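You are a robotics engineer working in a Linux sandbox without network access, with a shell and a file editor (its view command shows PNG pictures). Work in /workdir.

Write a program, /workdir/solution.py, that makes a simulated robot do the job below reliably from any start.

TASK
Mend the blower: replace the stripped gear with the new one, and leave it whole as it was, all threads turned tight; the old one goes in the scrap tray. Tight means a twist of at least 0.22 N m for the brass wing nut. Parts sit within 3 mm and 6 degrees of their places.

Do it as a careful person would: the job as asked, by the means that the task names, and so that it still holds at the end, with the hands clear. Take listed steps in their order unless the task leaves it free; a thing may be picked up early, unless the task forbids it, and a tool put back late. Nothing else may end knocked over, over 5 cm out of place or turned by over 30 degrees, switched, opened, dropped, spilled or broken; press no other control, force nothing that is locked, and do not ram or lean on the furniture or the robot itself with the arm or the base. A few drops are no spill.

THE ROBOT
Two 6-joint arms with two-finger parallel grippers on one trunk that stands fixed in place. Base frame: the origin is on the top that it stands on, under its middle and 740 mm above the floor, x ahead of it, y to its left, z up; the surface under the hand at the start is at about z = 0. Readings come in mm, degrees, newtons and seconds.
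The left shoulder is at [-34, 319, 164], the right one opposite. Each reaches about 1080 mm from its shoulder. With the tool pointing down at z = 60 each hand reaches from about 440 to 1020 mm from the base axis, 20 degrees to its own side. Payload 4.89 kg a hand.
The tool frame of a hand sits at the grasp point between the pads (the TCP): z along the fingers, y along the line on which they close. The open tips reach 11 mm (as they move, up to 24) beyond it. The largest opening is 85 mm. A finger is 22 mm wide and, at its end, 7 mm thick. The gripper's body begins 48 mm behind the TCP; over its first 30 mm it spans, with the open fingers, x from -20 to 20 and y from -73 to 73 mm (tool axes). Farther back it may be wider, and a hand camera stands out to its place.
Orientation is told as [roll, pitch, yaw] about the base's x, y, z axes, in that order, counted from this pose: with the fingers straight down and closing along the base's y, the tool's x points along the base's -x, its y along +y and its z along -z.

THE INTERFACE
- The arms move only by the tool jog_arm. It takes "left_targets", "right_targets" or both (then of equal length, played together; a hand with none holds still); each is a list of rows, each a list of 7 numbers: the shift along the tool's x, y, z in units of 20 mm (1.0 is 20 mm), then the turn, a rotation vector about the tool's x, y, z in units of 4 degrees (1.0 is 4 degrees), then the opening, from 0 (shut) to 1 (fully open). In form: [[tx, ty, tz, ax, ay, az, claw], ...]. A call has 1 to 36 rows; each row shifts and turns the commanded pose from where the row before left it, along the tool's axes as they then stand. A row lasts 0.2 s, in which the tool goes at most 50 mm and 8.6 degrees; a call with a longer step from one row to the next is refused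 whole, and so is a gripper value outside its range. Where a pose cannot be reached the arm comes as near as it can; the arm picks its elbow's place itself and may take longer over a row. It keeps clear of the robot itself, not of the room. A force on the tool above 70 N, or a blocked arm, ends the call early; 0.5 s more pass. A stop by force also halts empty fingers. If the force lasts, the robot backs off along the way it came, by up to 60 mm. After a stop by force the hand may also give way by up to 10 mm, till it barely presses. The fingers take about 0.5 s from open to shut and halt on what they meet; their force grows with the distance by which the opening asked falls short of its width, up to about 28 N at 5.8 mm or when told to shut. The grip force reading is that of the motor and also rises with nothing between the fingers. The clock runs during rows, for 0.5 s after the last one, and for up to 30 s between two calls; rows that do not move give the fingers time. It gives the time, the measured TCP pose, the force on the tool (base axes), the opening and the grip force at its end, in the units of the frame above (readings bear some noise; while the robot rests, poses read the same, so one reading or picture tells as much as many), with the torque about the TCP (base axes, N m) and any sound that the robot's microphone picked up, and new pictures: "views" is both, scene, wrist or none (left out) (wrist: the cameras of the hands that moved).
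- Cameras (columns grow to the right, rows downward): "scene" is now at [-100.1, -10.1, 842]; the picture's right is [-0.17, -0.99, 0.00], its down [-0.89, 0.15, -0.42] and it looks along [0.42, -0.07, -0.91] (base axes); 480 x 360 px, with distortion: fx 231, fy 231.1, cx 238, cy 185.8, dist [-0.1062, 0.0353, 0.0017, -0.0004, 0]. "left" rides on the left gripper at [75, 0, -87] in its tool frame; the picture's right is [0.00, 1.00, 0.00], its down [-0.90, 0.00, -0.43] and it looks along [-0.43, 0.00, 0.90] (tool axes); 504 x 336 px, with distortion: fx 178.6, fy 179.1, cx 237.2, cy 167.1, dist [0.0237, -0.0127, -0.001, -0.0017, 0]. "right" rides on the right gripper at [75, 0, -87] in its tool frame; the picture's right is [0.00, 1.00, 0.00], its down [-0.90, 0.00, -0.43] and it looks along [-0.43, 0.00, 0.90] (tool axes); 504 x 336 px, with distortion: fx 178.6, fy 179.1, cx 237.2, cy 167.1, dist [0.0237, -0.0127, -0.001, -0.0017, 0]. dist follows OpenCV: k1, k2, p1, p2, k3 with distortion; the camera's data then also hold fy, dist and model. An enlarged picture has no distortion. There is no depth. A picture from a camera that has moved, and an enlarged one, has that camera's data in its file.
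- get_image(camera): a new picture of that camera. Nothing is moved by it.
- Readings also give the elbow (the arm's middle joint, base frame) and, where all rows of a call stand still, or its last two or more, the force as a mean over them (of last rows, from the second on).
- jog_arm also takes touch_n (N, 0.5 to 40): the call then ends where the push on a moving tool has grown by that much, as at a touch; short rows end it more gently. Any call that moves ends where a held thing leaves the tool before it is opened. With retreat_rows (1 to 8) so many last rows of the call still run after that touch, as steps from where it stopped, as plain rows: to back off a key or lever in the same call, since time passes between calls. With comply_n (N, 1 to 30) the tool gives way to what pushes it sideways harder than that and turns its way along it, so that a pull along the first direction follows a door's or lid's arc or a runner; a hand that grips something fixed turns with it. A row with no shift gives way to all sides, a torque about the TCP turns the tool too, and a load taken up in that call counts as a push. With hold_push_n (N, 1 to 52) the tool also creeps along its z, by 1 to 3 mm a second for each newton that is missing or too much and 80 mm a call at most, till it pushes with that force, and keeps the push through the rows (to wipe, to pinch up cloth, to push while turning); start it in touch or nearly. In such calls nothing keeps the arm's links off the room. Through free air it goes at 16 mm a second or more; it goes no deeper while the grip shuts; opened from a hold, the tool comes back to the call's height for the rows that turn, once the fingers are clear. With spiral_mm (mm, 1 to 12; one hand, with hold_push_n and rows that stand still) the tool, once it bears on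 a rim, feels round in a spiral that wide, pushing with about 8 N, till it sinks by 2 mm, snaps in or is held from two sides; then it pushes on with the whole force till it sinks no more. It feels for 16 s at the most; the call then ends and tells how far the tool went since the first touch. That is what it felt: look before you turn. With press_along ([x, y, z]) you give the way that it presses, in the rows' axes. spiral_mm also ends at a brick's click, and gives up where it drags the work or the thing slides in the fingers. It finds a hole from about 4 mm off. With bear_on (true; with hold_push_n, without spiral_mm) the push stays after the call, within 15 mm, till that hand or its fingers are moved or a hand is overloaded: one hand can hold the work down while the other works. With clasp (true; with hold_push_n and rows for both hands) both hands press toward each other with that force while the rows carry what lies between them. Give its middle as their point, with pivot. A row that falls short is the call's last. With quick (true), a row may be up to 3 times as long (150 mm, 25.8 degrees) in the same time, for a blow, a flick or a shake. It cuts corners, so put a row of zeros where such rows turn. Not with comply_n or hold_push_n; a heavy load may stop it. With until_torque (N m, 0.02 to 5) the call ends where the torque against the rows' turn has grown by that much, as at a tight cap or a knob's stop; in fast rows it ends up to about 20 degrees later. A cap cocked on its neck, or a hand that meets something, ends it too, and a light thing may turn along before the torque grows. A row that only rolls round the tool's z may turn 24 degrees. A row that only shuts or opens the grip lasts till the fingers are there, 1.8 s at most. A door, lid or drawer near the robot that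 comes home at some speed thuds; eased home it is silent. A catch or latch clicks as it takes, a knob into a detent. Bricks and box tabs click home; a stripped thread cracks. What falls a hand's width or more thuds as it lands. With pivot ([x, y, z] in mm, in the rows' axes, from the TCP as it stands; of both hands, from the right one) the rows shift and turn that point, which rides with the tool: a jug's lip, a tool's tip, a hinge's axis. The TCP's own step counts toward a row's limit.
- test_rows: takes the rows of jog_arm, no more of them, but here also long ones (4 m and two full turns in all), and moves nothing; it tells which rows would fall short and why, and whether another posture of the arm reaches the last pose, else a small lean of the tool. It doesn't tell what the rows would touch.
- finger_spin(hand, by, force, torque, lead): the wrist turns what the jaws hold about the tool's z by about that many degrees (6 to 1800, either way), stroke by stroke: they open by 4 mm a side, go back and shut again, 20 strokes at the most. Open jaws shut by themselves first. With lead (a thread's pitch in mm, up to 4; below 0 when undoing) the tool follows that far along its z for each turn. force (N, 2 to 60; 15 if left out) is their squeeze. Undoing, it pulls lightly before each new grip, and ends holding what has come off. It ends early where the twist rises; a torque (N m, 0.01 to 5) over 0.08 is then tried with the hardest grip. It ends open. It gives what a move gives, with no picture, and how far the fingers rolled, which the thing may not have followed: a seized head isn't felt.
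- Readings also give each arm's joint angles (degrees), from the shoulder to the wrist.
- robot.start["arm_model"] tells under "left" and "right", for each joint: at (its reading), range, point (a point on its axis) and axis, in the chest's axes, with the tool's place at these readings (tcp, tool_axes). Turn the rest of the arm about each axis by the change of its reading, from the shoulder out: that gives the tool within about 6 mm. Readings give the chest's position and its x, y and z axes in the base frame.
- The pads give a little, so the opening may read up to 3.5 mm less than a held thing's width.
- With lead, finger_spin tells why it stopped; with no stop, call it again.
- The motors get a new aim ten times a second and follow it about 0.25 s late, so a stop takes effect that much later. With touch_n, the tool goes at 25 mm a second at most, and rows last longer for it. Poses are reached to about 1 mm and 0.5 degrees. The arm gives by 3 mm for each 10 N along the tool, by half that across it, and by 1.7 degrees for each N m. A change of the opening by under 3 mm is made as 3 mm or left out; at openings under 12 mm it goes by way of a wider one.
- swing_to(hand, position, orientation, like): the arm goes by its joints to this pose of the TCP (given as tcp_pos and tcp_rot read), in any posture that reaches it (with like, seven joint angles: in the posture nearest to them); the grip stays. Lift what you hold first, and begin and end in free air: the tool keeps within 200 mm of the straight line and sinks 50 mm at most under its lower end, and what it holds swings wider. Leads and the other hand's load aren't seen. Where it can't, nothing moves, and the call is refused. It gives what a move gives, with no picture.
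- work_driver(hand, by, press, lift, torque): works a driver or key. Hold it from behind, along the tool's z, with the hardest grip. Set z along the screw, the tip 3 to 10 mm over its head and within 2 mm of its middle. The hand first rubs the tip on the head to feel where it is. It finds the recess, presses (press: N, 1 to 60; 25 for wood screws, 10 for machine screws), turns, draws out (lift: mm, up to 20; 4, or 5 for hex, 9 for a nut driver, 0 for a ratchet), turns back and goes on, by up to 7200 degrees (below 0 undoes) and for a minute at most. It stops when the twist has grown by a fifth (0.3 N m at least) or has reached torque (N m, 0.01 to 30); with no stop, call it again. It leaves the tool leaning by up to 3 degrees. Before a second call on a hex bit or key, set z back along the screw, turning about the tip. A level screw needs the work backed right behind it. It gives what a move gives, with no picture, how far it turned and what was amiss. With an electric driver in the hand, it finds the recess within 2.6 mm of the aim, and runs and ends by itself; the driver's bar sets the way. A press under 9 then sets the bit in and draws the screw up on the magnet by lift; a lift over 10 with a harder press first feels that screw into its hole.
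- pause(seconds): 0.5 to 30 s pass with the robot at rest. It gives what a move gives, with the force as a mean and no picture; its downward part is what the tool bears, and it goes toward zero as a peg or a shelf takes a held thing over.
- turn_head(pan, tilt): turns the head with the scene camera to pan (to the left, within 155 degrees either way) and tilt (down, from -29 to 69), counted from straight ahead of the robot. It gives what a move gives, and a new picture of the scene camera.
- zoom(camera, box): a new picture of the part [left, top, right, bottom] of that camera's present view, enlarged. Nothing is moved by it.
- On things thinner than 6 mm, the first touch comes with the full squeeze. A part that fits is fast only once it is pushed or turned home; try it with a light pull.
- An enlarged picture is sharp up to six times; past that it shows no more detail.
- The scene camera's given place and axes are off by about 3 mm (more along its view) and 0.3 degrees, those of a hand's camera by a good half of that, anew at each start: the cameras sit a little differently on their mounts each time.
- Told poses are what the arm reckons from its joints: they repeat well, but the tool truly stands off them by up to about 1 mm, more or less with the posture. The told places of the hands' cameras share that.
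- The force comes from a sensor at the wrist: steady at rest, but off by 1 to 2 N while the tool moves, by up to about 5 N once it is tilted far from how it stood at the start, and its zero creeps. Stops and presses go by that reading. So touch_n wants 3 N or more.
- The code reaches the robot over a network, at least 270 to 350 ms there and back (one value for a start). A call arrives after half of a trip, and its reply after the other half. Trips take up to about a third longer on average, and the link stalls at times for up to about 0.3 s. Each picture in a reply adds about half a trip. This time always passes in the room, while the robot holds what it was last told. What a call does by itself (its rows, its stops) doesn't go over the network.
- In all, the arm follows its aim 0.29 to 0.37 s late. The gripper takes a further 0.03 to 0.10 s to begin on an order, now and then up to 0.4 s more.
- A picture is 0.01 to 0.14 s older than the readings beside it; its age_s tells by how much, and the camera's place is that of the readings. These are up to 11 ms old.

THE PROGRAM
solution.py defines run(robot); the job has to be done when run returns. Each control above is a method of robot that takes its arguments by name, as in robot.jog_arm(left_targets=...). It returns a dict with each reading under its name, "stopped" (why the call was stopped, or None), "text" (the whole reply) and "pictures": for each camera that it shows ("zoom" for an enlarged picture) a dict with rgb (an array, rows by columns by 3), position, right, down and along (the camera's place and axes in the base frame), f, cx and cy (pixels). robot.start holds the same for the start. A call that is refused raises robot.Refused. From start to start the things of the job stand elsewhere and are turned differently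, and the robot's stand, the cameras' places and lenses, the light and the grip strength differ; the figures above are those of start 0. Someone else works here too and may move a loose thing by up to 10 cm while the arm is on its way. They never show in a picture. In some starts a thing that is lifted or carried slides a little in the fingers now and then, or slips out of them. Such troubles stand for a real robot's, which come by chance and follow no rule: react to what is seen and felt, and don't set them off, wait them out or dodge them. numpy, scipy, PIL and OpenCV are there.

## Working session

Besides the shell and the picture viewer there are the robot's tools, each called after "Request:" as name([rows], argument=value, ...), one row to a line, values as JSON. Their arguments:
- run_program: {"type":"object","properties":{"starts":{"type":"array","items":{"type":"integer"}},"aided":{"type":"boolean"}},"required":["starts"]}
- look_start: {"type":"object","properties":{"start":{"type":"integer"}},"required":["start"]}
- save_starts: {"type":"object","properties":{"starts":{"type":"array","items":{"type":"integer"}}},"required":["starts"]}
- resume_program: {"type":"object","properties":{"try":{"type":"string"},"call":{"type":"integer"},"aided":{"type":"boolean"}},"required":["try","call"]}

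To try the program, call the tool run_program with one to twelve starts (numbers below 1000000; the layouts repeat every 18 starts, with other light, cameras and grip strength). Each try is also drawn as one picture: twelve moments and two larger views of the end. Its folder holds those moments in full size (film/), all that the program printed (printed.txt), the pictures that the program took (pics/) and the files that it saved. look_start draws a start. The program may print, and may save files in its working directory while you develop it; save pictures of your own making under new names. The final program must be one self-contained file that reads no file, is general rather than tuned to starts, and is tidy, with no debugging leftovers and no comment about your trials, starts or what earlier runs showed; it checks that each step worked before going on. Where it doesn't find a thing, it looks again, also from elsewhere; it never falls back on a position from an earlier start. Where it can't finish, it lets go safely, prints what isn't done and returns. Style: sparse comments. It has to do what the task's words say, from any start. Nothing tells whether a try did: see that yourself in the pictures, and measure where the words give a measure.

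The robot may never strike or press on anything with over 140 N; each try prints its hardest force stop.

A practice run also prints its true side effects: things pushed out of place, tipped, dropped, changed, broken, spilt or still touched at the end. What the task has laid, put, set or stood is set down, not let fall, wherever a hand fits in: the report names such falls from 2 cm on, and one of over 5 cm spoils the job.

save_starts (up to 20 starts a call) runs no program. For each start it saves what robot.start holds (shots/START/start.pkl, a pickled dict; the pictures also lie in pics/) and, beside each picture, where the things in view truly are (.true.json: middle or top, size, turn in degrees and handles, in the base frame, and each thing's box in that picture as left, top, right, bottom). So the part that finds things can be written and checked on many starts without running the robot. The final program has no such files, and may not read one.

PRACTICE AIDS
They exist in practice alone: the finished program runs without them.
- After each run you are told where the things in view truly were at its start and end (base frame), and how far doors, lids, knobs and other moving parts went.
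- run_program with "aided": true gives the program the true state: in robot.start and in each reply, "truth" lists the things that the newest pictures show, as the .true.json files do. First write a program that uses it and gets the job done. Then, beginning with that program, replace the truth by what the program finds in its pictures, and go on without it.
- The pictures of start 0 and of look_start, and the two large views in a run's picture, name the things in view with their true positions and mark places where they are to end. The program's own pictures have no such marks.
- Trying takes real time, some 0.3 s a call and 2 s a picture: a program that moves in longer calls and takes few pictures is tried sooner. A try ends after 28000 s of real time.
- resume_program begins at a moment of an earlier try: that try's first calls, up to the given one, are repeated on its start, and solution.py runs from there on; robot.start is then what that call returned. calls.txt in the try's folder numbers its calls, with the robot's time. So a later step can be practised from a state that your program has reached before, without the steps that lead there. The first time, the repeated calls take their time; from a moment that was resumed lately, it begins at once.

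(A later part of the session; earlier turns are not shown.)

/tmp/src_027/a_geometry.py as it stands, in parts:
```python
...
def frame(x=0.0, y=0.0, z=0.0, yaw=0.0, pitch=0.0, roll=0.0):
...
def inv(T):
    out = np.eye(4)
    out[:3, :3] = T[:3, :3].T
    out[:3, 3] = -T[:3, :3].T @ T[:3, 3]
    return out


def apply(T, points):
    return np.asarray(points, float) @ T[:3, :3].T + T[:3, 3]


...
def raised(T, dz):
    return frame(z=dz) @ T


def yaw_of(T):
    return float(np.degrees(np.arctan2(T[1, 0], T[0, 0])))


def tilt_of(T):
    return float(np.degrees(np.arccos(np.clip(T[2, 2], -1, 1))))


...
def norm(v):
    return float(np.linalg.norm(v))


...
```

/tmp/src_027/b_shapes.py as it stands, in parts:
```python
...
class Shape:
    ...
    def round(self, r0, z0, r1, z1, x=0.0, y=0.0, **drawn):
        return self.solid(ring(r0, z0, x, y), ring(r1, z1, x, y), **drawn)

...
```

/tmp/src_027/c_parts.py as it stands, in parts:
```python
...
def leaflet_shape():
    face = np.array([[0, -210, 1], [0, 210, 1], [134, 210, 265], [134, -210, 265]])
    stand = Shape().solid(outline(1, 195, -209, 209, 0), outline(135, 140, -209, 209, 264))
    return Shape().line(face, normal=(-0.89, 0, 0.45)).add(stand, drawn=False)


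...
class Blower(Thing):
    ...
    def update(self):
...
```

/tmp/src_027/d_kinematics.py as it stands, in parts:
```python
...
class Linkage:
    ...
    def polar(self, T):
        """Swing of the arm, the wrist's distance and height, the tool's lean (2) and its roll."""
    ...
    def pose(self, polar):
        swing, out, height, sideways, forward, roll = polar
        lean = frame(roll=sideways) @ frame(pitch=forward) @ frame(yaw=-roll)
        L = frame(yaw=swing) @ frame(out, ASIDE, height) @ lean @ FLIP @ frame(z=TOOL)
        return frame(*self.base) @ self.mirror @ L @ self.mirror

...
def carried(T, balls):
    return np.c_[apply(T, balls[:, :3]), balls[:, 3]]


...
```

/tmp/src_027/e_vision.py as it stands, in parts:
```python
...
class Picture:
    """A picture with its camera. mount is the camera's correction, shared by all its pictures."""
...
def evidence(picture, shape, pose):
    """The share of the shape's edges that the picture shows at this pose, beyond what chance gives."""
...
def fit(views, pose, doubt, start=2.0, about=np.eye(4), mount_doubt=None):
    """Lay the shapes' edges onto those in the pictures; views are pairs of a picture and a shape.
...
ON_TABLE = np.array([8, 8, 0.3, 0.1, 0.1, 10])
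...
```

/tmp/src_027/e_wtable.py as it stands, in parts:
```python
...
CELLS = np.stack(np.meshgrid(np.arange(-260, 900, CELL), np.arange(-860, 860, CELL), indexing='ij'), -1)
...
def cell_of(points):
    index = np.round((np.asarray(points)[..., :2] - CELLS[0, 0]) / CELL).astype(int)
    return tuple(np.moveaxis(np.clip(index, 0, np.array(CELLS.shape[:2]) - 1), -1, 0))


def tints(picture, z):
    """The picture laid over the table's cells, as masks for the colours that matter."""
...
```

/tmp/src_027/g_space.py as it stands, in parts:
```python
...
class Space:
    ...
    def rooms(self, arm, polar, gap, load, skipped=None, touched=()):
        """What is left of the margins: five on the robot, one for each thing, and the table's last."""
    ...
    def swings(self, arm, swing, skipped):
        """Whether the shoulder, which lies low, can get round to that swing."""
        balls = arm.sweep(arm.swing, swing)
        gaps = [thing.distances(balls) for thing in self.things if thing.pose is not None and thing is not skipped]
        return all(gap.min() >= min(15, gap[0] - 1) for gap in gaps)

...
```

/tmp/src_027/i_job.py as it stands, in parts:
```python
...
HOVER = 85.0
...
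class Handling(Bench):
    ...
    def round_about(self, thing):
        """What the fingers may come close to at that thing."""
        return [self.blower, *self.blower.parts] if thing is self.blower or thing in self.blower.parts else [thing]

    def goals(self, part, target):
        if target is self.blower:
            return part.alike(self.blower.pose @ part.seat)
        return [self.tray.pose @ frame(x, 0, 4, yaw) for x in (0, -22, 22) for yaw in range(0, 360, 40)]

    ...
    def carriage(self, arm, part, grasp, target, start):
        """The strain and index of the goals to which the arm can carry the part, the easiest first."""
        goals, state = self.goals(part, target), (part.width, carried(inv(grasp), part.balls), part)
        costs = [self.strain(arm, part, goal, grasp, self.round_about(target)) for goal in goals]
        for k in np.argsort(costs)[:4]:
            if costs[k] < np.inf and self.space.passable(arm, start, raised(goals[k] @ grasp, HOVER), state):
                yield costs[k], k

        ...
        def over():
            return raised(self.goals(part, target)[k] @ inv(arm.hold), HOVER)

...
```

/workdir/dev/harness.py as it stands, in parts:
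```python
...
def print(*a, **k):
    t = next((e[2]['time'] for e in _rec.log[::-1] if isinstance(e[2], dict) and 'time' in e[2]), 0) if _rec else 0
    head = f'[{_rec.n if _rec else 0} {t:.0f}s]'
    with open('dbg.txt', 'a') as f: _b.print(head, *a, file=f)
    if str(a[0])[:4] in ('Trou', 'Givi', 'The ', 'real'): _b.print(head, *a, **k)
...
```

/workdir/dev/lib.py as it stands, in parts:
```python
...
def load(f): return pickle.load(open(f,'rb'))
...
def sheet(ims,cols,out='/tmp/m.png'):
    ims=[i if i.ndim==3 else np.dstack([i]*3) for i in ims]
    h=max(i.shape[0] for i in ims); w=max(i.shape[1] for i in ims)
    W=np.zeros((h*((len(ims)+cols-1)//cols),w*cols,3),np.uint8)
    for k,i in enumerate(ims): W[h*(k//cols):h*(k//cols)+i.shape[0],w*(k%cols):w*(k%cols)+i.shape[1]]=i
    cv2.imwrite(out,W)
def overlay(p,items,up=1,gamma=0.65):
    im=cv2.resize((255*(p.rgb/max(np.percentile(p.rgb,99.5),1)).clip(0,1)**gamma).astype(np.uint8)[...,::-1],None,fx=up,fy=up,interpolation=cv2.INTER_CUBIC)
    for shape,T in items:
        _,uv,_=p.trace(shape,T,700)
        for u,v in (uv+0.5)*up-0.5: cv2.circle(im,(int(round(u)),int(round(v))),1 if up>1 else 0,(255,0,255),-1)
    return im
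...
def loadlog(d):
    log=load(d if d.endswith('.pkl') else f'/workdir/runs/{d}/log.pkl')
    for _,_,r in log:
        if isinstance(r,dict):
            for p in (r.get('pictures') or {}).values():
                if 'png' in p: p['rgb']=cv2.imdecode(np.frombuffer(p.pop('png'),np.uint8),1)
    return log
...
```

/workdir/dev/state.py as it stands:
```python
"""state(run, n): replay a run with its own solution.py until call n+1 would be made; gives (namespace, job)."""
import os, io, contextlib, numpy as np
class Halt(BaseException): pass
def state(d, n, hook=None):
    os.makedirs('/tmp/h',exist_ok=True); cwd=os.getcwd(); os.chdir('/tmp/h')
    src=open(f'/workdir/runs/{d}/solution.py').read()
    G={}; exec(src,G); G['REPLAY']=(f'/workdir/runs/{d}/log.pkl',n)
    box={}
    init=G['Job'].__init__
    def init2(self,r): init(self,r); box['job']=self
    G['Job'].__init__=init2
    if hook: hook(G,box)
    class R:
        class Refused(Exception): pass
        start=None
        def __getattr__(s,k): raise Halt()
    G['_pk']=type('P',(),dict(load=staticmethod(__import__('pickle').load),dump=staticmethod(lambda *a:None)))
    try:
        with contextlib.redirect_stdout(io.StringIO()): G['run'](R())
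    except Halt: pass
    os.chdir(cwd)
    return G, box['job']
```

View /workdir/runs/029_start260/film.png

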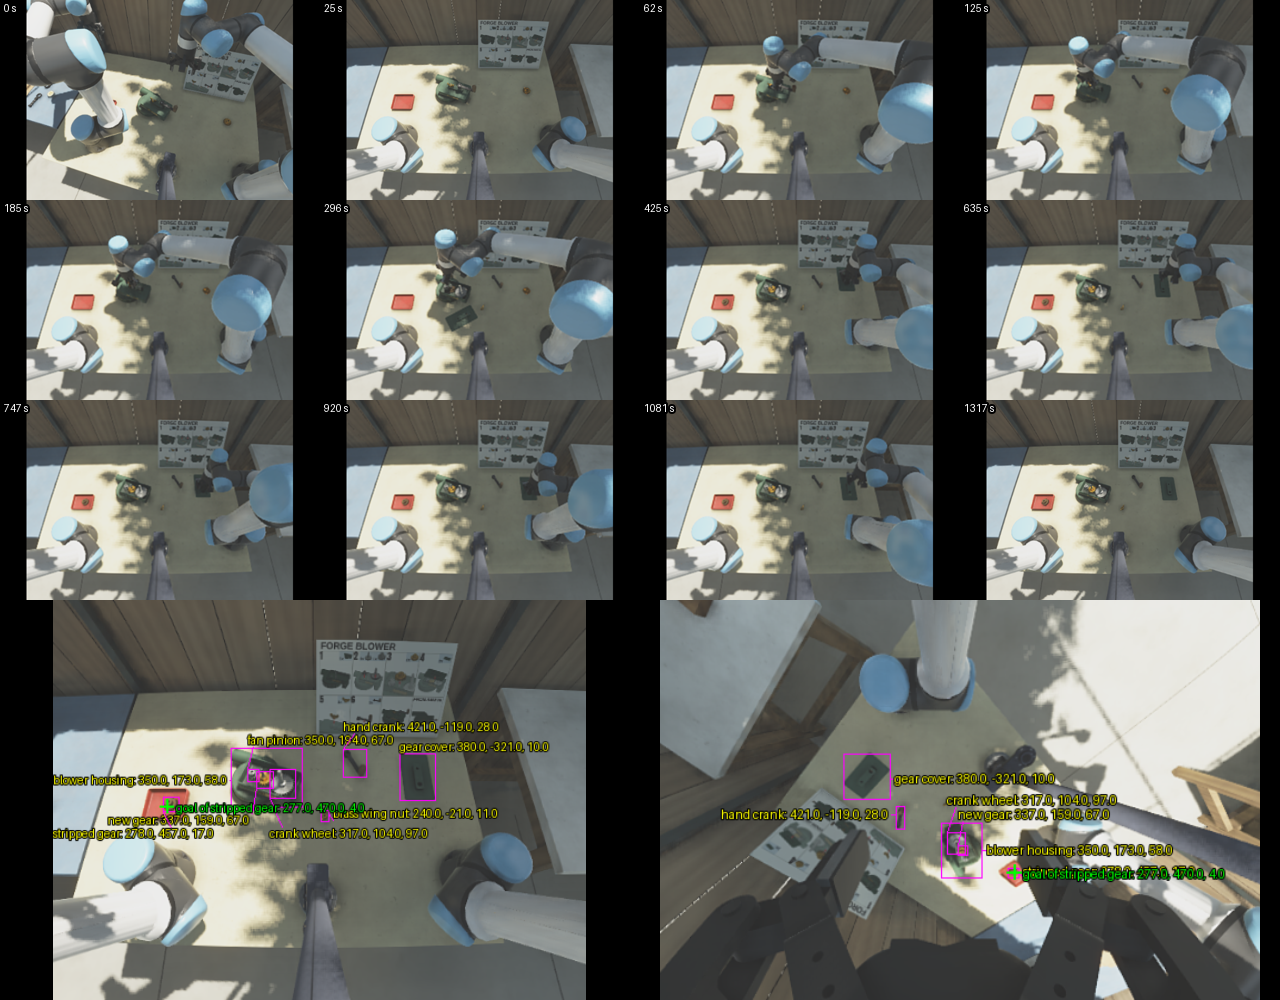

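```bash
cd /workdir; sed -n 48,84p runs/029_start260/dbg.txt | cut -c1-170; cat > /tmp/w260.py <<'E'
import sys; sys.path.insert(0,'/workdir/dev')
from state import *
np.set_printoptions(precision=1, suppress=True, linewidth=200)
G,job=state('029_start260',161)
globals().update({k:G[k] for k in ('inv','raised','carried','HOVER','yaw_of','tilt_of')})
for t in job.things: print(t.name, None if t.pose is None else (t.pose[:3,3], round(yaw_of(t.pose)), round(tilt_of(t.pose),2)))
part=job.cover
for arm in job.arms:
  for turn in part.turns:
    grasp=part.grasp(turn,0); goal=job.goals(part,job.blower)[0]
    for dz in (0,HOVER):
        T=raised(goal@grasp,dz); p=arm.polar(T)
        print(arm.name,turn,dz,p,'swings',job.space.swings(arm,p[0],part),job.space.rooms(arm,p,part.opening,carried(inv(grasp),part.balls),part,job.round_about(job.blower)))
    print('  carriage',list(job.carriage(arm,part,grasp,job.blower,raised(part.pose@grasp,HOVER))))
E
python /tmp/w260.py; cat src/d_kinematics.py
```

```text
[93 236s]   held wing nut [ 0.08  0.   -0.09  0.01 -0.08 -0.2 ] 0.66 0 0 0 41.6
[95 244s]   laid wing nut -0.4
[98 248s]   sight wing nut [-0.15  0.41 -0.21  0.1   0.01 -0.39] 0.7
[98 248s] choose cover None ('right', 180, 0, 2)
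[99 248s]   go right [323. 116. 198.] [ 51. 582. 276.  -0.  -0. -19.] 2 198
[101 252s]   sight blower [ 0.95 -0.84  0.94 -0.01  0.    0.08] 0.56
[105 264s]   gripped cover 26.0 [ 0.7  0.2 -0.1] [-0.03  0.12 -0.01] [ 0.39  0.06 -0.31  0.14  0.16  0.1 ]
[108 269s]   held cover [-0.32  0.35  0.91 -0.13 -0.61 -0.08] 0.72 0 0 0 26.0
[109 269s]   go right [193.  78. 117.] [ 60. 499. 195.  -1.   0. -60.] 4 240
[111 274s]   held cover [-0.01  0.01 -0.03  0.02 -0.22  0.03] 0.73 0 0 0 26.0
[112 280s]   laid cover 0.2
[115 284s]   sight cover [-2.22  1.16 -0.05  0.02 -0.04  0.01] 0.64
[115 284s] choose stripped gear scrap tray ('right', 180, -8, 44)
[116 284s]   go right [336. 155. 180.] [ 51. 589. 255.   3.  -8. -19.] 4 240
[118 292s]   sight blower [-1.03  0.12 -0.52 -0.03 -0.06 -0.08] 0.4
[125 308s]   gripped stripped gear 24.0 [ 3.5 -1.5  1. ] [-0.02  0.06  0.03] [ 0.54 -0.01 -0.55  0.37 -0.11  0.02]
[128 314s]   held stripped gear [ 0.03  0.37  0.33 -0.25  0.37  0.04] 0.3 0 5 8 24.0
[129 314s]   go right [280. 445. 129.] [ 66. 852. 204.   6.  -6. -45.] 4 180
[131 319s]   held stripped gear [ 0.22  0.   -0.26 -0.17 -0.11 -0.22] 0.39 0 0 0 24.0
[132 319s]   sight scrap tray [ 7.95  0.42  0.11 -0.05 -0.    0.26] 0.47
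[134 328s]   in tray 0.5
[137 332s]   sight scrap tray [-0.88 -0.2   0.04 -0.    0.03 -0.05] 0.47
[137 332s] choose new gear blower ('right', 340, 0, 12)
[138 332s]   go right [ 360. -307.  123.] [ -4. 292. 201.   0.   0.   8.] 4 430
[141 352s]   sight new gear [ 0.14  1.39 -0.12 -0.02 -0.03  0.17] 0.5
[145 360s]   sight new gear [ 0.3  -0.22  0.11 -0.   -0.02 -0.  ] 0.48
[148 366s]   gripped new gear 23.6 [-0.3 -0.2  0.6] [ 0.08 -0.03  0.01] [-0.13  0.03  0.17 -0.1   0.05 -0.  ]
[150 369s]   held new gear [ 0.61  0.48 -0.43 -0.01 -0.5  -0.44] 0.52 0 0 0 23.6
[151 369s]   go right [338. 159. 177.] [ 52. 631. 255.  -0.   0. -17.] 4 330
[153 379s]   held new gear [ 0.1   0.07 -0.18  0.18  0.09 -0.01] 0.49 0 0 0 23.6
[154 379s]   sight blower [ 0.13  0.    0.09 -0.02  0.03  0.02] 0.48
[157 392s]   lowered new gear 0.39 [ 0.2  0.  -1.9] [0.02 0.03 0.01] [ 0.51  0.02 -0.39  0.15  0.01  0.1 ]
[160 396s]   sight blower [-0.32  0.15  0.04  0.02 -0.03 -0.03] 0.44
[161 396s]   on blower new gear [  -0.19   -0.37    0.28   -0.26    0.13 -159.83] 0.39
[161 396s] choose cover blower None
[161 396s] choose cover None ('right', 180, 0, 16)
[161 396s] choose cover None ('right', 180, 0, 16)
blower (array([338.02, 159.08,   0.39]), -110, 0.03)
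scrap tray (array([278.06, 477.16,   0.1 ]), 90, 0.02)
leaflet (array([354.85, 214.4 ,   0.03]), 0, 0.01)
new gear (array([337.71, 159.4 ,  54.67]), 90, 0.21)
stripped gear (array([278.23, 456.85,   4.53]), -70, 0.14)
cover (array([169.89, 119.82,  -0.05]), -60, 0.05)
wing nut (array([240.07, -19.57,  -0.21]), -30, 0.1)
crank (array([460.82, -96.41,   1.32]), -150, 5.3)
left 0 0 [ 29.6  378.05 191.24  -0.01  -0.03 -80.39] swings True [ 235.83   97.1   224.08  163.39  399.45  155.01  169.47  -19.88  217.45  198.52 1000.     97.51  173.09  315.17]
left 0 85.0 [ 29.6  378.05 276.24  -0.01  -0.03 -80.39] swings True [ 321.59   97.1   223.53  163.39  394.16  231.9   169.47   18.03  272.9   198.52 1000.    160.23  203.84  315.17]
  carriage []
left 180 0 [ 29.6  378.05 191.24  -0.01  -0.03  99.61] swings True [ 235.83   97.1   224.08  163.39  367.18  155.01  169.47  -19.88  217.45  198.52 1000.     97.51  173.09  315.17]
left 180 85.0 [ 29.6  378.05 276.24  -0.01  -0.03  99.61] swings True [ 321.59   97.1   223.53  163.39  382.67  231.9   169.47   18.03  272.9   198.52 1000.    160.23  203.84  315.17]
  carriage []
right 0 0 [ 50.98 582.32 191.24  -0.03  -0.01 160.96] swings True [ 110.41   97.1   427.93  149.14  219.08  155.01  181.47  -19.88  217.45  202.58 1000.     97.51  173.09  347.74]
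right 0 85.0 [ 50.98 582.32 276.24  -0.03  -0.01 160.96] swings True [ 110.41   97.1   414.28  161.08  218.53  239.99  222.55   18.03  302.29  238.66 1000.    160.23  203.84  347.74]
  carriage []
right 180 0 [ 50.98 582.32 191.24  -0.03  -0.01 -19.04] swings True [ 537.34   97.1   427.93  149.14  219.08  155.01  181.47  -19.88  217.45  202.58 1000.     97.51  173.09  347.74]
right 180 85.0 [ 50.98 582.32 276.24  -0.03  -0.01 -19.04] swings True [ 606.35   97.1   414.28  161.08  218.53  239.99  222.55   18.03  302.29  238.66 1000.    160.23  203.84  347.74]
  carriage []


# ---------------------------------------------------------------- the arms' geometry

UPPER, FORE, WRIST, ASIDE, TOOL = 425.0, 392.0, 100.0, 134.0, 242.1
JOINTS = np.array([[-165, 165], [-90, 107], [20, 155], [-60, 265], [-172, 172]])
MAST = np.vstack([chain([0, 0, 0], [0, 0, 170], 48, 4), chain([-25, 0, 200], [-190, 0, 850], 35, 12),
                  chain([-110, -30, 850], [-110, 30, 850], 60, 2)])
HAND = np.vstack([chain([0, -42, -64], [0, 42, -64], 30, 3), chain([0, 0, -100], [0, 0, -262], 45, 5),
                  [[78, 0, -98, 30]]])
NO_LOAD = np.zeros((0, 4))


def finger_balls(gap):
    return np.array([[x, side * (gap / 2 + y), z, r] for side in (-1, 1)
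                     for x, y, z, r in ((-6, 3.5, 17, 6), (6, 3.5, 17, 6), (0, 4, 0, 12), (0, 10, -25, 16))])


class Linkage:
    """One arm in its elbow-up posture. The left arm is the mirror image of the right."""

    def __init__(self, base):
        self.base = np.array(base, float)
        self.side = -np.sign(base[1])
        self.mirror = np.diag([1.0, self.side, 1.0, 1.0])
        self.foot = chain([*base[:2], 20], self.base, 72, 4)

    def local(self, T):
        return self.mirror @ frame(*-self.base) @ T @ self.mirror

    def polar(self, T):
        """Swing of the arm, the wrist's distance and height, the tool's lean (2) and its roll."""
        L = self.local(T)
        centre = L[:3, 3] - TOOL * L[:3, 2]
        radius = max(np.hypot(*centre[:2]), ASIDE + 1e-3)
        swing = wrap(np.degrees(np.arctan2(centre[1], centre[0]) - np.arcsin(ASIDE / radius)))
        R = (frame(yaw=-swing) @ L @ FLIP)[:3, :3]
        sideways, forward, turn = Rotation.from_matrix(R).as_euler('XYZ', degrees=True)[[0, 1, 2]]
        return np.array([swing, np.sqrt(radius ** 2 - ASIDE ** 2), centre[2], sideways, forward, -turn])

    def pose(self, polar):
        swing, out, height, sideways, forward, roll = polar
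        lean = frame(roll=sideways) @ frame(pitch=forward) @ frame(yaw=-roll)
        L = frame(yaw=swing) @ frame(out, ASIDE, height) @ lean @ FLIP @ frame(z=TOOL)
        return frame(*self.base) @ self.mirror @ L @ self.mirror

    @staticmethod
    def posture(polar):
        """The angles of the joints that have limits, and the direction of the wrist's middle link."""
        swing, out, height, sideways, forward, roll = polar
        ahead = unit(np.cross([0, 1, 0], (frame(roll=sideways) @ frame(pitch=forward))[:3, 2]))
        x, z = out - WRIST * ahead[0], height - WRIST * ahead[2]
        bend = np.arccos(np.clip((x * x + z * z - UPPER ** 2 - FORE ** 2) / (2 * UPPER * FORE), -1, 1))
        rise = np.arctan2(x, z) - np.arctan2(FORE * np.sin(bend), UPPER + FORE * np.cos(bend))
        return np.r_[swing, np.degrees([rise, bend, rise + bend + np.arctan2(ahead[2], ahead[0])]), roll], ahead

    def slack(self, polar):
        """How far (degrees) the joints are inside their limits."""
        angles = self.posture(polar)[0]
        return min((angles - JOINTS[:, 0]).min(), (JOINTS[:, 1] - angles).min())

    def links(self, polar):
        """Balls round the links from the shoulder to the wrist."""
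        (swing, rise, *_), ahead = self.posture(polar)
        y, centre = np.array([0, 1.0, 0]), np.array([polar[1], ASIDE, polar[2]])
        elbow, wrist = UPPER * frame(pitch=rise)[:3, 2], centre - WRIST * ahead - ASIDE * y
        balls = np.vstack([chain(60 * y, 152 * y, 62, 3), chain(138 * y, elbow + 138 * y, 54, 8)[1:],
                           chain(elbow + 150 * y, elbow, 60, 3), chain(elbow, wrist, 42, 9)[1:],
                           chain(wrist + 45 * y, wrist + ASIDE * y, 44, 2),
                           chain(wrist + ASIDE * y - 18 * ahead, centre, 44, 3)])
        balls[:, :3] = apply(frame(*self.base) @ self.mirror @ frame(yaw=swing), balls[:, :3])
        return balls

    def sweep(self, first, last):
        """Balls round what the shoulder's housing passes between two swings."""
        a = np.radians(np.linspace(first, last, 20))
        return [*self.base, 62] + 152 * np.c_[-np.sin(a), self.side * np.cos(a), np.zeros((20, 2))]


def carried(T, balls):
    return np.c_[apply(T, balls[:, :3]), balls[:, 3]]


def room_between(a, b):
    return float((cdist(a[:, :3], b[:, :3]) - a[:, None, 3] - b[None, :, 3]).min())
```

```bash
cd /workdir; head -8 runs/029_start260/dbg.txt; grep -h "leaflet" runs/02[0389]_*/dbg.txt | grep -v Trouble | awk '{print $NF}' | sort | uniq -c | tr '\n' ' '; echo; cat src/e_wtable.py; cat dev/t_leaf2.py; ls shots | wc -l; ls dev/h | head -3; ls runs | wc -l
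```

```text
[4 7s] find blower None [337. 170.] 104 -> [339. 158.] -110 0.45
[5 7s]   go left [ 36. 255. 685.] [ 45. 100. 763.  -0.   0.  -0.] 2 685
[7 14s] leaflet [355. 214.] 0 0.31
[8 17s] leaflet [227. 253.] 0 0.29
[9 20s] leaflet [227. 228.] -1 0.28
[11 22s] find scrap tray None [280. 474.] 64 -> [278. 470.] 90 0.78
[13 25s] find new gear None [ 359. -303.] 35 -> [ 360. -307.] 8 0.51
[13 25s] choose crank None ('right', 180, 0, 40)
      1 0.28       1 0.29       1 0.3       1 0.31       3 0.33       1 0.35       1 0.36       1 0.37       2 0.38       2 0.39       3 0.4       3 0.41       2 0.42       3 0.43       7 0.44       1 0.46       4 0.47       1 0.5       1 0.51       1 0.53 


# ---------------------------------------------------------------- the table

CELL = 4.0
CELLS = np.stack(np.meshgrid(np.arange(-260, 900, CELL), np.arange(-860, 860, CELL), indexing='ij'), -1)
MIDDLE = (np.abs(CELLS[..., 0] - 250) < 180) & (np.abs(CELLS[..., 1]) < 480)


def disc(radius):
    return cv2.getStructuringElement(cv2.MORPH_ELLIPSE, (2 * int(radius / CELL) + 1,) * 2)


def cell_of(points):
    index = np.round((np.asarray(points)[..., :2] - CELLS[0, 0]) / CELL).astype(int)
    return tuple(np.moveaxis(np.clip(index, 0, np.array(CELLS.shape[:2]) - 1), -1, 0))


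def tints(picture, z):
    """The picture laid over the table's cells, as masks for the colours that matter."""
    pixels = picture.pixels(np.dstack([CELLS, np.full(CELLS.shape[:2], z)]))
    rgb = cv2.remap(cv2.GaussianBlur(picture.rgb.astype(np.float32), (0, 0), 0.7), pixels.astype(np.float32), None,
                    cv2.INTER_LINEAR)
    seen = picture.shows(pixels, 1)
    red, green, blue = np.log(cv2.GaussianBlur(rgb, (0, 0), 0.8) + 3).transpose(2, 0, 1)
    # Sun and shade change the warmth of a colour, but hardly its leaning to green.
    warmth, greenness = red - blue, green - 0.52 * red - 0.48 * blue
    usual = seen & MIDDLE if np.sum(seen & MIDDLE) > 500 else seen
    shade = np.percentile(warmth[usual], 25)
    greenness -= np.median(greenness[usual])
    warmer, bluer, redder = (layer - cv2.GaussianBlur(layer, (0, 0), 10) for layer in (warmth, blue, red - green))
    glare = (rgb.max(2) > 240) & (green - blue > 0.02)
    return {'seen': seen,
            'table': seen & ((cv2.GaussianBlur(greenness, (0, 0), 1.3) > -0.02) & (warmth > -0.2) | glare),
            'green': seen & (greenness > 0.012) & (red - green < shade / 2 - 0.11) & (warmth > -0.22),
            'red': seen & (greenness < -0.18) & (warmth > 0.2),
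            'brown': seen & (greenness > -0.13) & (warmer > 0.07) & (redder > 0.05) & (bluer < -0.02),
            'gold': seen & (greenness > -0.07) & (warmth > shade + 0.1) & (warmer > 0.12) & (bluer < -0.08)}


def patches(mask, least):
    """The cells of each patch with at least that area (mm2), the largest first."""
    count, labels, stats, _ = cv2.connectedComponentsWithStats(cv2.morphologyEx(np.uint8(mask), cv2.MORPH_CLOSE, disc(8)))
    areas = stats[:, cv2.CC_STAT_AREA] * CELL ** 2
    return [labels == k for k in sorted(range(1, count), key=lambda k: -areas[k]) if areas[k] >= least]


class Table:
    """How far inside the table's edges each cell lies, and how far from anything that isn't bare table."""

    def __init__(self, picture, balls):
        masks = tints(picture, 0)
        top = patches(cv2.morphologyEx(np.uint8(masks['table'] | masks['red']), cv2.MORPH_OPEN, disc(26)), 0)[0]
        for hole in patches(~top, 0):
            top |= hole & (hole.sum() * CELL ** 2 < 30000)
        eye, hidden = picture.eye[:3, 3], np.uint8(~masks['seen'])
        for *centre, radius in balls[balls[:, 2] < 450]:
            grown = eye[2] / (eye[2] - centre[2])
            cv2.circle(hidden, [int(k) for k in cell_of(eye + (centre - eye) * grown)[::-1]],
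                       int(radius * grown / CELL), 1, -1)
        votes = np.where(top, 1, np.where(hidden, -0.02, -0.3))[::3, ::3]
        middle, size, turn = cv2.minAreaRect(np.float32(CELLS[top]))
        box = np.r_[middle, np.divide(size, 2), 10 * turn]
        for soft in (60, 15):
            box = minimize(lambda b: -np.sum(votes * np.tanh(self.depth(CELLS[::3, ::3], b) / soft)), box).x
        self.box = box  #dbg
        self.within = self.depth(CELLS, box)
        self.bare = np.minimum(self.within, cv2.distanceTransform(np.uint8(top), cv2.DIST_L2, 5) * CELL)

    @staticmethod
    def depth(cells, box):
        """How far inside the box (middle, half sizes, turn in tenths of a degree) the cells lie."""
        return np.min(box[2:4] - np.abs((cells - box[:2]) @ frame(yaw=box[4] / 10)[:2, :2]), axis=-1)

    def room(self, balls):
        """Beyond the table's edges, things may stand as high as the leaflet."""
        aside = self.within[cell_of(balls)] - balls[:, 3] + 20
        return float(np.maximum(aside, balls[:, 2] - balls[:, 3] - 275).min())
from t_busy import *
LAY=load('lay.pkl')
def find_leaflet(picture, within):
    busy = cv2.blur(np.float32(cv2.cornerMinEigenVal(picture.layers[..., 0], 5, 3) > 0.018 ** 2), (9, 9))
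    face = np.array([[z / 2, y, z] for z in np.linspace(25, 240, 6) for y in np.linspace(-185, 185, 9)])
    spots = CELLS[::3, ::3][within[::3, ::3]]
    cover = np.zeros(len(spots))
    for yaw in range(-90, 91, 10):
        pixels = picture.pixels(apply(frame(yaw=yaw), face) + np.c_[spots, np.zeros(len(spots))][:, None])
        cover = np.maximum(cover, cv2.remap(busy, pixels.astype(np.float32), None, cv2.INTER_LINEAR).mean(1))
    keep=cover > 0.9 * cover.max()
    return search(picture, leaflet_shape(), spots[keep], 12, range(-90, 91, 5), tries=8), cover.max(), keep.sum(), np.ptp(spots[keep],axis=0)
for s,L,r in overviews():
    p=Picture(r['pictures']['scene']); t0=time.time()
    top=Table(p,np.zeros((0,4))).top
    core=cv2.morphologyEx(np.uint8(top),cv2.MORPH_OPEN,disc(70))
    rect=cv2.minAreaRect(cv2.findNonZero(core))
    within=Table.depth(cv2.fillConvexPoly(np.zeros(top.shape,np.uint8),np.int32(cv2.boxPoints(rect)),1)>0)
    (F,e),c,n,ptp=find_leaflet(p,within>60)
    t=LAY[s%18]['leaflet']; Ft=frame(*t['centre'][:2],0,t['yaw']+90)@frame(-96.5)
    print(s,step_between(Ft,F)[[0,1,5]].round(),round(e,2),round(c,2),n,ptp,'rect',np.round(np.array(rect[1])*4),round(rect[2]),round(within[cell_of(Ft[:2,3])]),round(time.time()-t0,1))
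73
015_start183.pkl
015_start188.pkl
015_start189.pkl
128
```

```bash
cd /workdir; cat > /tmp/l260.py <<'E'
import sys; sys.path.insert(0,'/workdir/dev')
from lib import *
log=loadlog('029_start260')
ps=[(i,r['pictures']['scene']) for i,(n,k,r) in enumerate(log[:14]) if n=='turn_head']
print([(i,log[i][1]) for i,_ in ps])
view=Picture(ps[1][1] if len(ps)>1 else ps[0][1])
busy = cv2.blur(np.float32(cv2.cornerMinEigenVal(view.layers[..., 0], 5, 3) > 0.018 ** 2), (9, 9))
a=overlay(view,[(leaflet_shape(),frame(354.85,214.4))],2,1.0)
b=cv2.resize((busy*255).astype(np.uint8),None,fx=2,fy=2)
sheet([a[100:620,100:860],b[100:620,100:860]],2)
E
python /tmp/l260.py
```

```text
[(3, {'pan': 0, 'tilt': 66}), (7, {'pan': 0, 'tilt': 66}), (8, {'pan': -25, 'tilt': 66}), (9, {'pan': 25, 'tilt': 66}), (10, {'pan': 0, 'tilt': 66}), (12, {'pan': 0, 'tilt': 66})]
```

View /tmp/m.png

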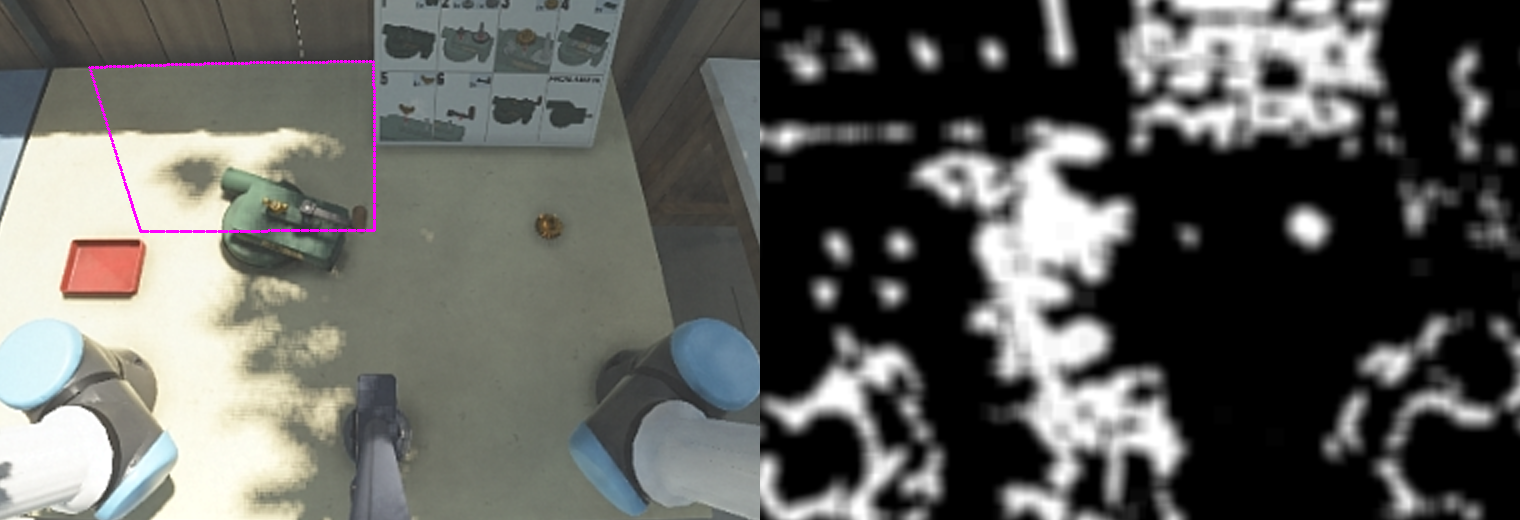

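```bash
cd /workdir; cat dev/t_tab.py; cat dev/t_busy.py | head -20; cat > /tmp/t260.py <<'E'
import sys; sys.path.insert(0,'/workdir/dev')
from lib import *
from state import state
G,job=state('029_start260',13)
t=job.space.table; print(t.box, t.within[cell_of([535,-206])], t.bare[cell_of([535,-206])])
log=loadlog('029_start260'); view=Picture(log[7][2]['pictures']['scene'])
m=tints(view,0)
pixels = view.pixels(np.dstack([CELLS, np.zeros(CELLS.shape[:2])])).astype(np.float32)
rgb=cv2.remap(view.rgb,pixels,None,cv2.INTER_LINEAR)[...,::-1].copy()
edge=(np.abs(t.within)<3); a=rgb.copy(); a[edge]=(255,0,255)
b=np.dstack([m['table']*255]*3).astype(np.uint8); b[edge]=(255,0,255)
sheet([cv2.resize(x[::-1,::-1],None,fx=1.6,fy=1.6) for x in (a,b)],2)
E
python /tmp/t260.py
```

```text
from t_busy import *
ims=[]
for s,L,r in overviews():
    class R:
        Refused=Exception
        start=L[0][2]
    J=Job(R); J.link.readings=r
    for a in J.arms: J.space.note_parked(a)
    p=Picture(r['pictures']['scene']); t0=time.time()
    t=Table(p,np.vstack([*J.space.parked.values(),MAST]))
    print(s,t.box.round(),round(time.time()-t0,1))
    im=np.ascontiguousarray(p.rgb[...,::-1])
    for m,col in ((t.within>0,(255,0,255)),(t.bare>30,(0,160,0))):
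      for c in cv2.findContours(np.uint8(m),cv2.RETR_LIST,cv2.CHAIN_APPROX_NONE)[0]:
        P=CELLS[c[:,0,1],c[:,0,0]]; uv=p.pixels(np.c_[P,np.zeros(len(P))])
        cv2.polylines(im,[np.int32(uv)],True,col,2)
    ims.append(label(cv2.resize(im[40:340],None,fx=.66,fy=.66,interpolation=cv2.INTER_AREA),str(s)))
sheet(ims,5)
from lib import *
def overviews():
    for d in sorted(glob.glob('/workdir/runs/01[134]*')):
        L=loadlog(d+'/log.pkl'); s=int(d.split('start')[1])
        rs=[r for n,k,r in L if n=='turn_head']
        if not rs: continue
        r=rs[0] if '011_' in d else rs[-1] if s==33 else rs[1]
        yield s,L,r
def busy(p):
    g=p.layers[...,0]
    e=np.sqrt(np.maximum(cv2.cornerMinEigenVal(g,5,3),0))
    return e
if __name__=='__main__':
    ims=[]
    for s,L,r in overviews():
        p=Picture(r['pictures']['scene']); e=busy(p)
        m=cv2.blur(np.float32(e>0.018),(21,21))
        ims.append(label(cv2.resize(cv2.applyColorMap(np.uint8(m*255),cv2.COLORMAP_INFERNO),None,fx=.55,fy=.55),str(s)))
    sheet(ims,6)
[319.49  96.21 441.03 605.56 -17.28] 215.56676030820014 8.0
```

View /tmp/m.png

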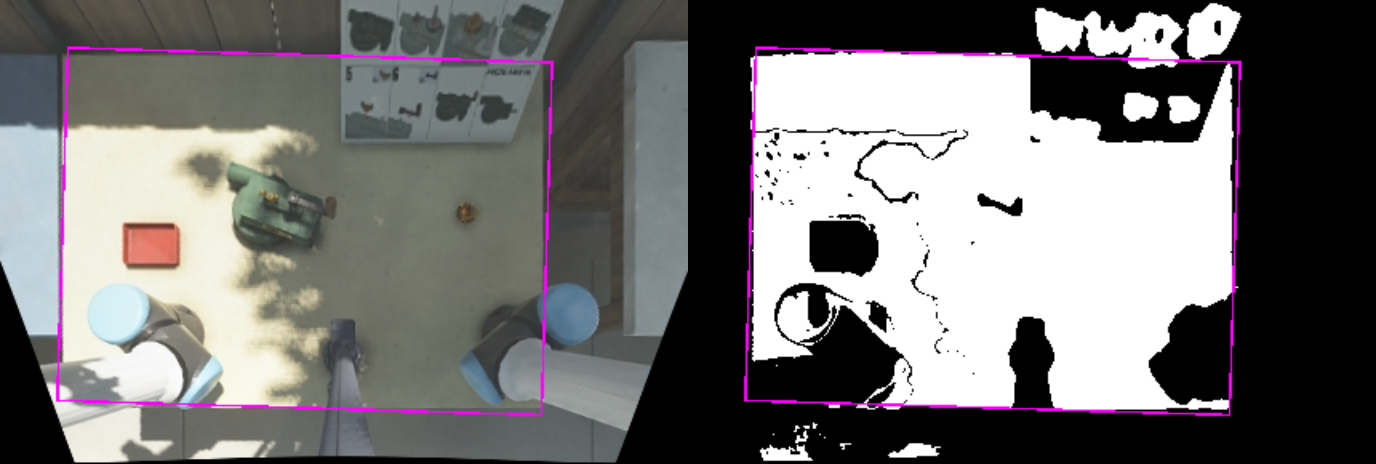

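```bash
cd /workdir; cat > /tmp/u260.py <<'E'
import sys; sys.path.insert(0,'/workdir/dev')
from lib import *
from state import state
G,job=state('029_start260',13)
t=job.space.table
log=loadlog('029_start260'); view=Picture(log[7][2]['pictures']['scene'])
spots = CELLS[::3, ::3][t.within[::3, ::3] > 130]
face = np.array([[z / 2, y, z] for z in np.linspace(25, 240, 6) for y in np.linspace(-185, 185, 9)])
shifts=np.c_[spots, np.zeros(len(spots))][:, None]
busy = cv2.blur(np.float32(cv2.cornerMinEigenVal(view.layers[..., 0], 5, 3) > 0.018 ** 2), (9, 9))
yaws=range(-90, 91, 10)
S=np.array([cv2.remap(busy, np.float32(view.pixels(apply(frame(yaw=yaw), face) + shifts)), None, cv2.INTER_LINEAR).mean(1) for yaw in yaws])
share=S.max(0)
print(share.max(), spots[share.argmax()], yaws[S[:,share.argmax()].argmax()])
k=np.linalg.norm(spots-[535,-206],axis=1).argmin(); print(share[k])
b=share>=0.87*share.max(); print(b.sum()); 
for s,v,y in list(zip(spots[b],share[b],S.argmax(0)[b]))[::max(1,b.sum()//25)]: print(s,round(v,2),yaws[y],end=' | ')
T=fit([(view,leaflet_shape())],frame(535,-206),ON_TABLE,8); print(T[:3,3],yaw_of(T),evidence(view,leaflet_shape(),T))
E
python /tmp/u260.py
```

```text
0.8046329 [280. 208.] -90
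0.6720173
113
[ 64. 184.] 0.7 -70 | [ 88. 160.] 0.72 -70 | [100. 160.] 0.72 -70 | [100. 208.] 0.7 -80 | [112. 196.] 0.76 -70 | [124. 184.] 0.79 -70 | [136. 172.] 0.76 -70 | [148. 160.] 0.7 -70 | [148. 208.] 0.75 -70 | [160. 184.] 0.78 -80 | [172. 160.] 0.71 -80 | [172. 208.] 0.78 -80 | [184. 184.] 0.79 -80 | [184. 232.] 0.71 -80 | [196. 208.] 0.76 -90 | [208. 184.] 0.77 -80 | [208. 232.] 0.73 -90 | [220. 208.] 0.78 -90 | [232. 196.] 0.76 -80 | [244. 184.] 0.73 -80 | [244. 232.] 0.75 -90 | [256. 220.] 0.79 -90 | [268. 208.] 0.79 -90 | [280. 196.] 0.77 -90 | [292. 184.] 0.71 -90 | [292. 232.] 0.74 -90 | [304. 232.] 0.71 -90 | [328. 196.] 0.7 -90 | [340. 220.] 0.71 -90 | [ 543.04 -205.8     0.09] -0.1237706911000985 0.4826411931519865
```

```bash
cd /workdir; cat > dev/mk_over.py <<'E'
from lib import *
out=[]
for d in sorted(glob.glob('/workdir/runs/*/log.pkl')):
    run=d.split('/')[-2]
    if int(run[:3])<13: continue
    try: L=load(d)
    except Exception as e: continue
    s=int(run.split('start')[1])
    if any(o['s']==s for o in out): continue
    rs=[]
    for i,(n,k,r) in enumerate(L[:22]):
        if n=='turn_head' and isinstance(r,dict) and min(r['left_tcp_pos'][2],r['right_tcp_pos'][2])>600 and abs(r['left_joint angles'][0]*0)==0:
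            rs.append((k['pan'],r))
    if not rs: continue
    start={k:v for k,v in L[0][2].items()}
    out.append(dict(s=s,run=run,start=start,rs=rs))
pickle.dump(out,open('/workdir/dev/over.pkl','wb'))
print(len(out),[(o['s'],[p for p,_ in o['rs']]) for o in out][:200])
LAY=load('/workdir/dev/lay.pkl'); print(LAY[0].keys() if isinstance(LAY[0],dict) else type(LAY[0]))
for k in sorted(LAY):
    t=LAY[k].get('leaflet'); print(k, t and (t['centre'][:2], t['yaw']), end='; ')
E
cd dev; python mk_over.py | cut -c1-2500
```

```text
79 [(12, [0, 0]), (8, [0, 0]), (1, [0, 0]), (10, [0, 0, 0]), (106, [0, 0]), (11, [0, 0]), (14, [0, 0, 0]), (17, [0, 0]), (27, [0, 0]), (3, [0, 0, 0]), (33, [0, 0, 0]), (34, [0, 0]), (65, [0, 0]), (7, [0, 0]), (183, [0, 0]), (188, [0, 0]), (189, [0, 0]), (191, [0, 0]), (194, [0, 0]), (195, [0, 0, -25, 0]), (198, [0, 0, 0, 0]), (199, [0, 0, 0, 0]), (200, [0, 0, 0, 0]), (202, [0, 0, 0, 0]), (203, [0, 0, 0, 0]), (204, [0, 0, 0, 0]), (205, [0, 0, 0, 0]), (208, [0, 0, 0, 0]), (211, [0, 0, 0, 0]), (214, [0, 0, 0, 0]), (215, [0, 0, 0, 0]), (0, [0, 0, 0, 0]), (13, [0, 0, 0, 0]), (2, [0, 0, 0, 0]), (5, [0, 0, 0, 0]), (6, [0, 0, 0, 0]), (9, [0, 0, 0, 0]), (16, [0, 0, 0, 0]), (4, [0, 0, 0, 0]), (22, [0, 0, 0, 0]), (25, [0, 0, 0, 0]), (35, [0, 0, 0, 0]), (216, [0, 0, 0, 0]), (217, [0, 0, 0, 0]), (219, [0, 0, 0, 0]), (220, [0, 0, 0, 0]), (222, [0, 0, 0, 0]), (223, [0, 0, 0, 0]), (226, [0, 0, 0, 0]), (227, [0, 0, 0, 0]), (228, [0, 0, 0, 0]), (230, [0, 0, 0, 0]), (232, [0, 0, 0, 0]), (233, [0, 0, 0, 0]), (234, [0, 0, 0, 0]), (235, [0, 0, 0, 0]), (236, [0, 0, 0, 0]), (237, [0, 0, 0, 0]), (238, [0, 0, 0, 0]), (239, [0, 0, 0, 0]), (240, [0, 0, 0, 0]), (241, [0, 0, 0, 0]), (242, [0, 0, 0, 0]), (243, [0, 0, 0, 0]), (244, [0, 0, 0, 0]), (245, [0, 0, -25, 0, 0]), (247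, [0, 0, 0, 0]), (254, [0, 0, 0, 0]), (258, [0, 0, 0, 0]), (259, [0, 0, 0, 0]), (260, [0, 0, -25, 25, 0, 0]), (261, [0, 0, 0, 0]), (262, [0, 0, 0, 0]), (263, [0, 0, 0, 0]), (264, [0, 0, 0, 0]), (265, [0, 0, 0, 0]), (266, [0, 0, 0, 0]), (268, [0, 0, 0, 0]), (269, [0, 0, 0, 0])]
dict_keys(['blower housing', 'new gear', 'crank wheel', 'gear cover', 'hand crank', 'brass wing nut', 'scrap tray', 'leaflet'])
0 ([598.0, -369.0], -86.0); 1 ([581.0, -25.0], -41.0); 2 ([619.0, -315.0], -86.0); 3 ([437.0, -381.0], -93.0); 4 ([645.0, -163.0], -94.0); 5 ([575.0, -353.0], -94.0); 6 ([630.0, -259.0], -92.0); 7 ([500.0, -444.0], -98.0); 8 ([632.0, -206.0], -90.0); 9 ([607.0, -373.0], -83.0); 10 ([441.0, -450.0], -92.0); 11 ([593.0, -47.0], -34.0); 12 ([522.0, -412.0], -82.0); 13 ([621.0, -185.0], -91.0); 14 ([556.0, -351.0], -102.0); 15 ([622.0, -238.0], -93.0); 16 ([591.0, -277.0], -105.0); 17 ([496.0, 47.0], -41.0); 
```

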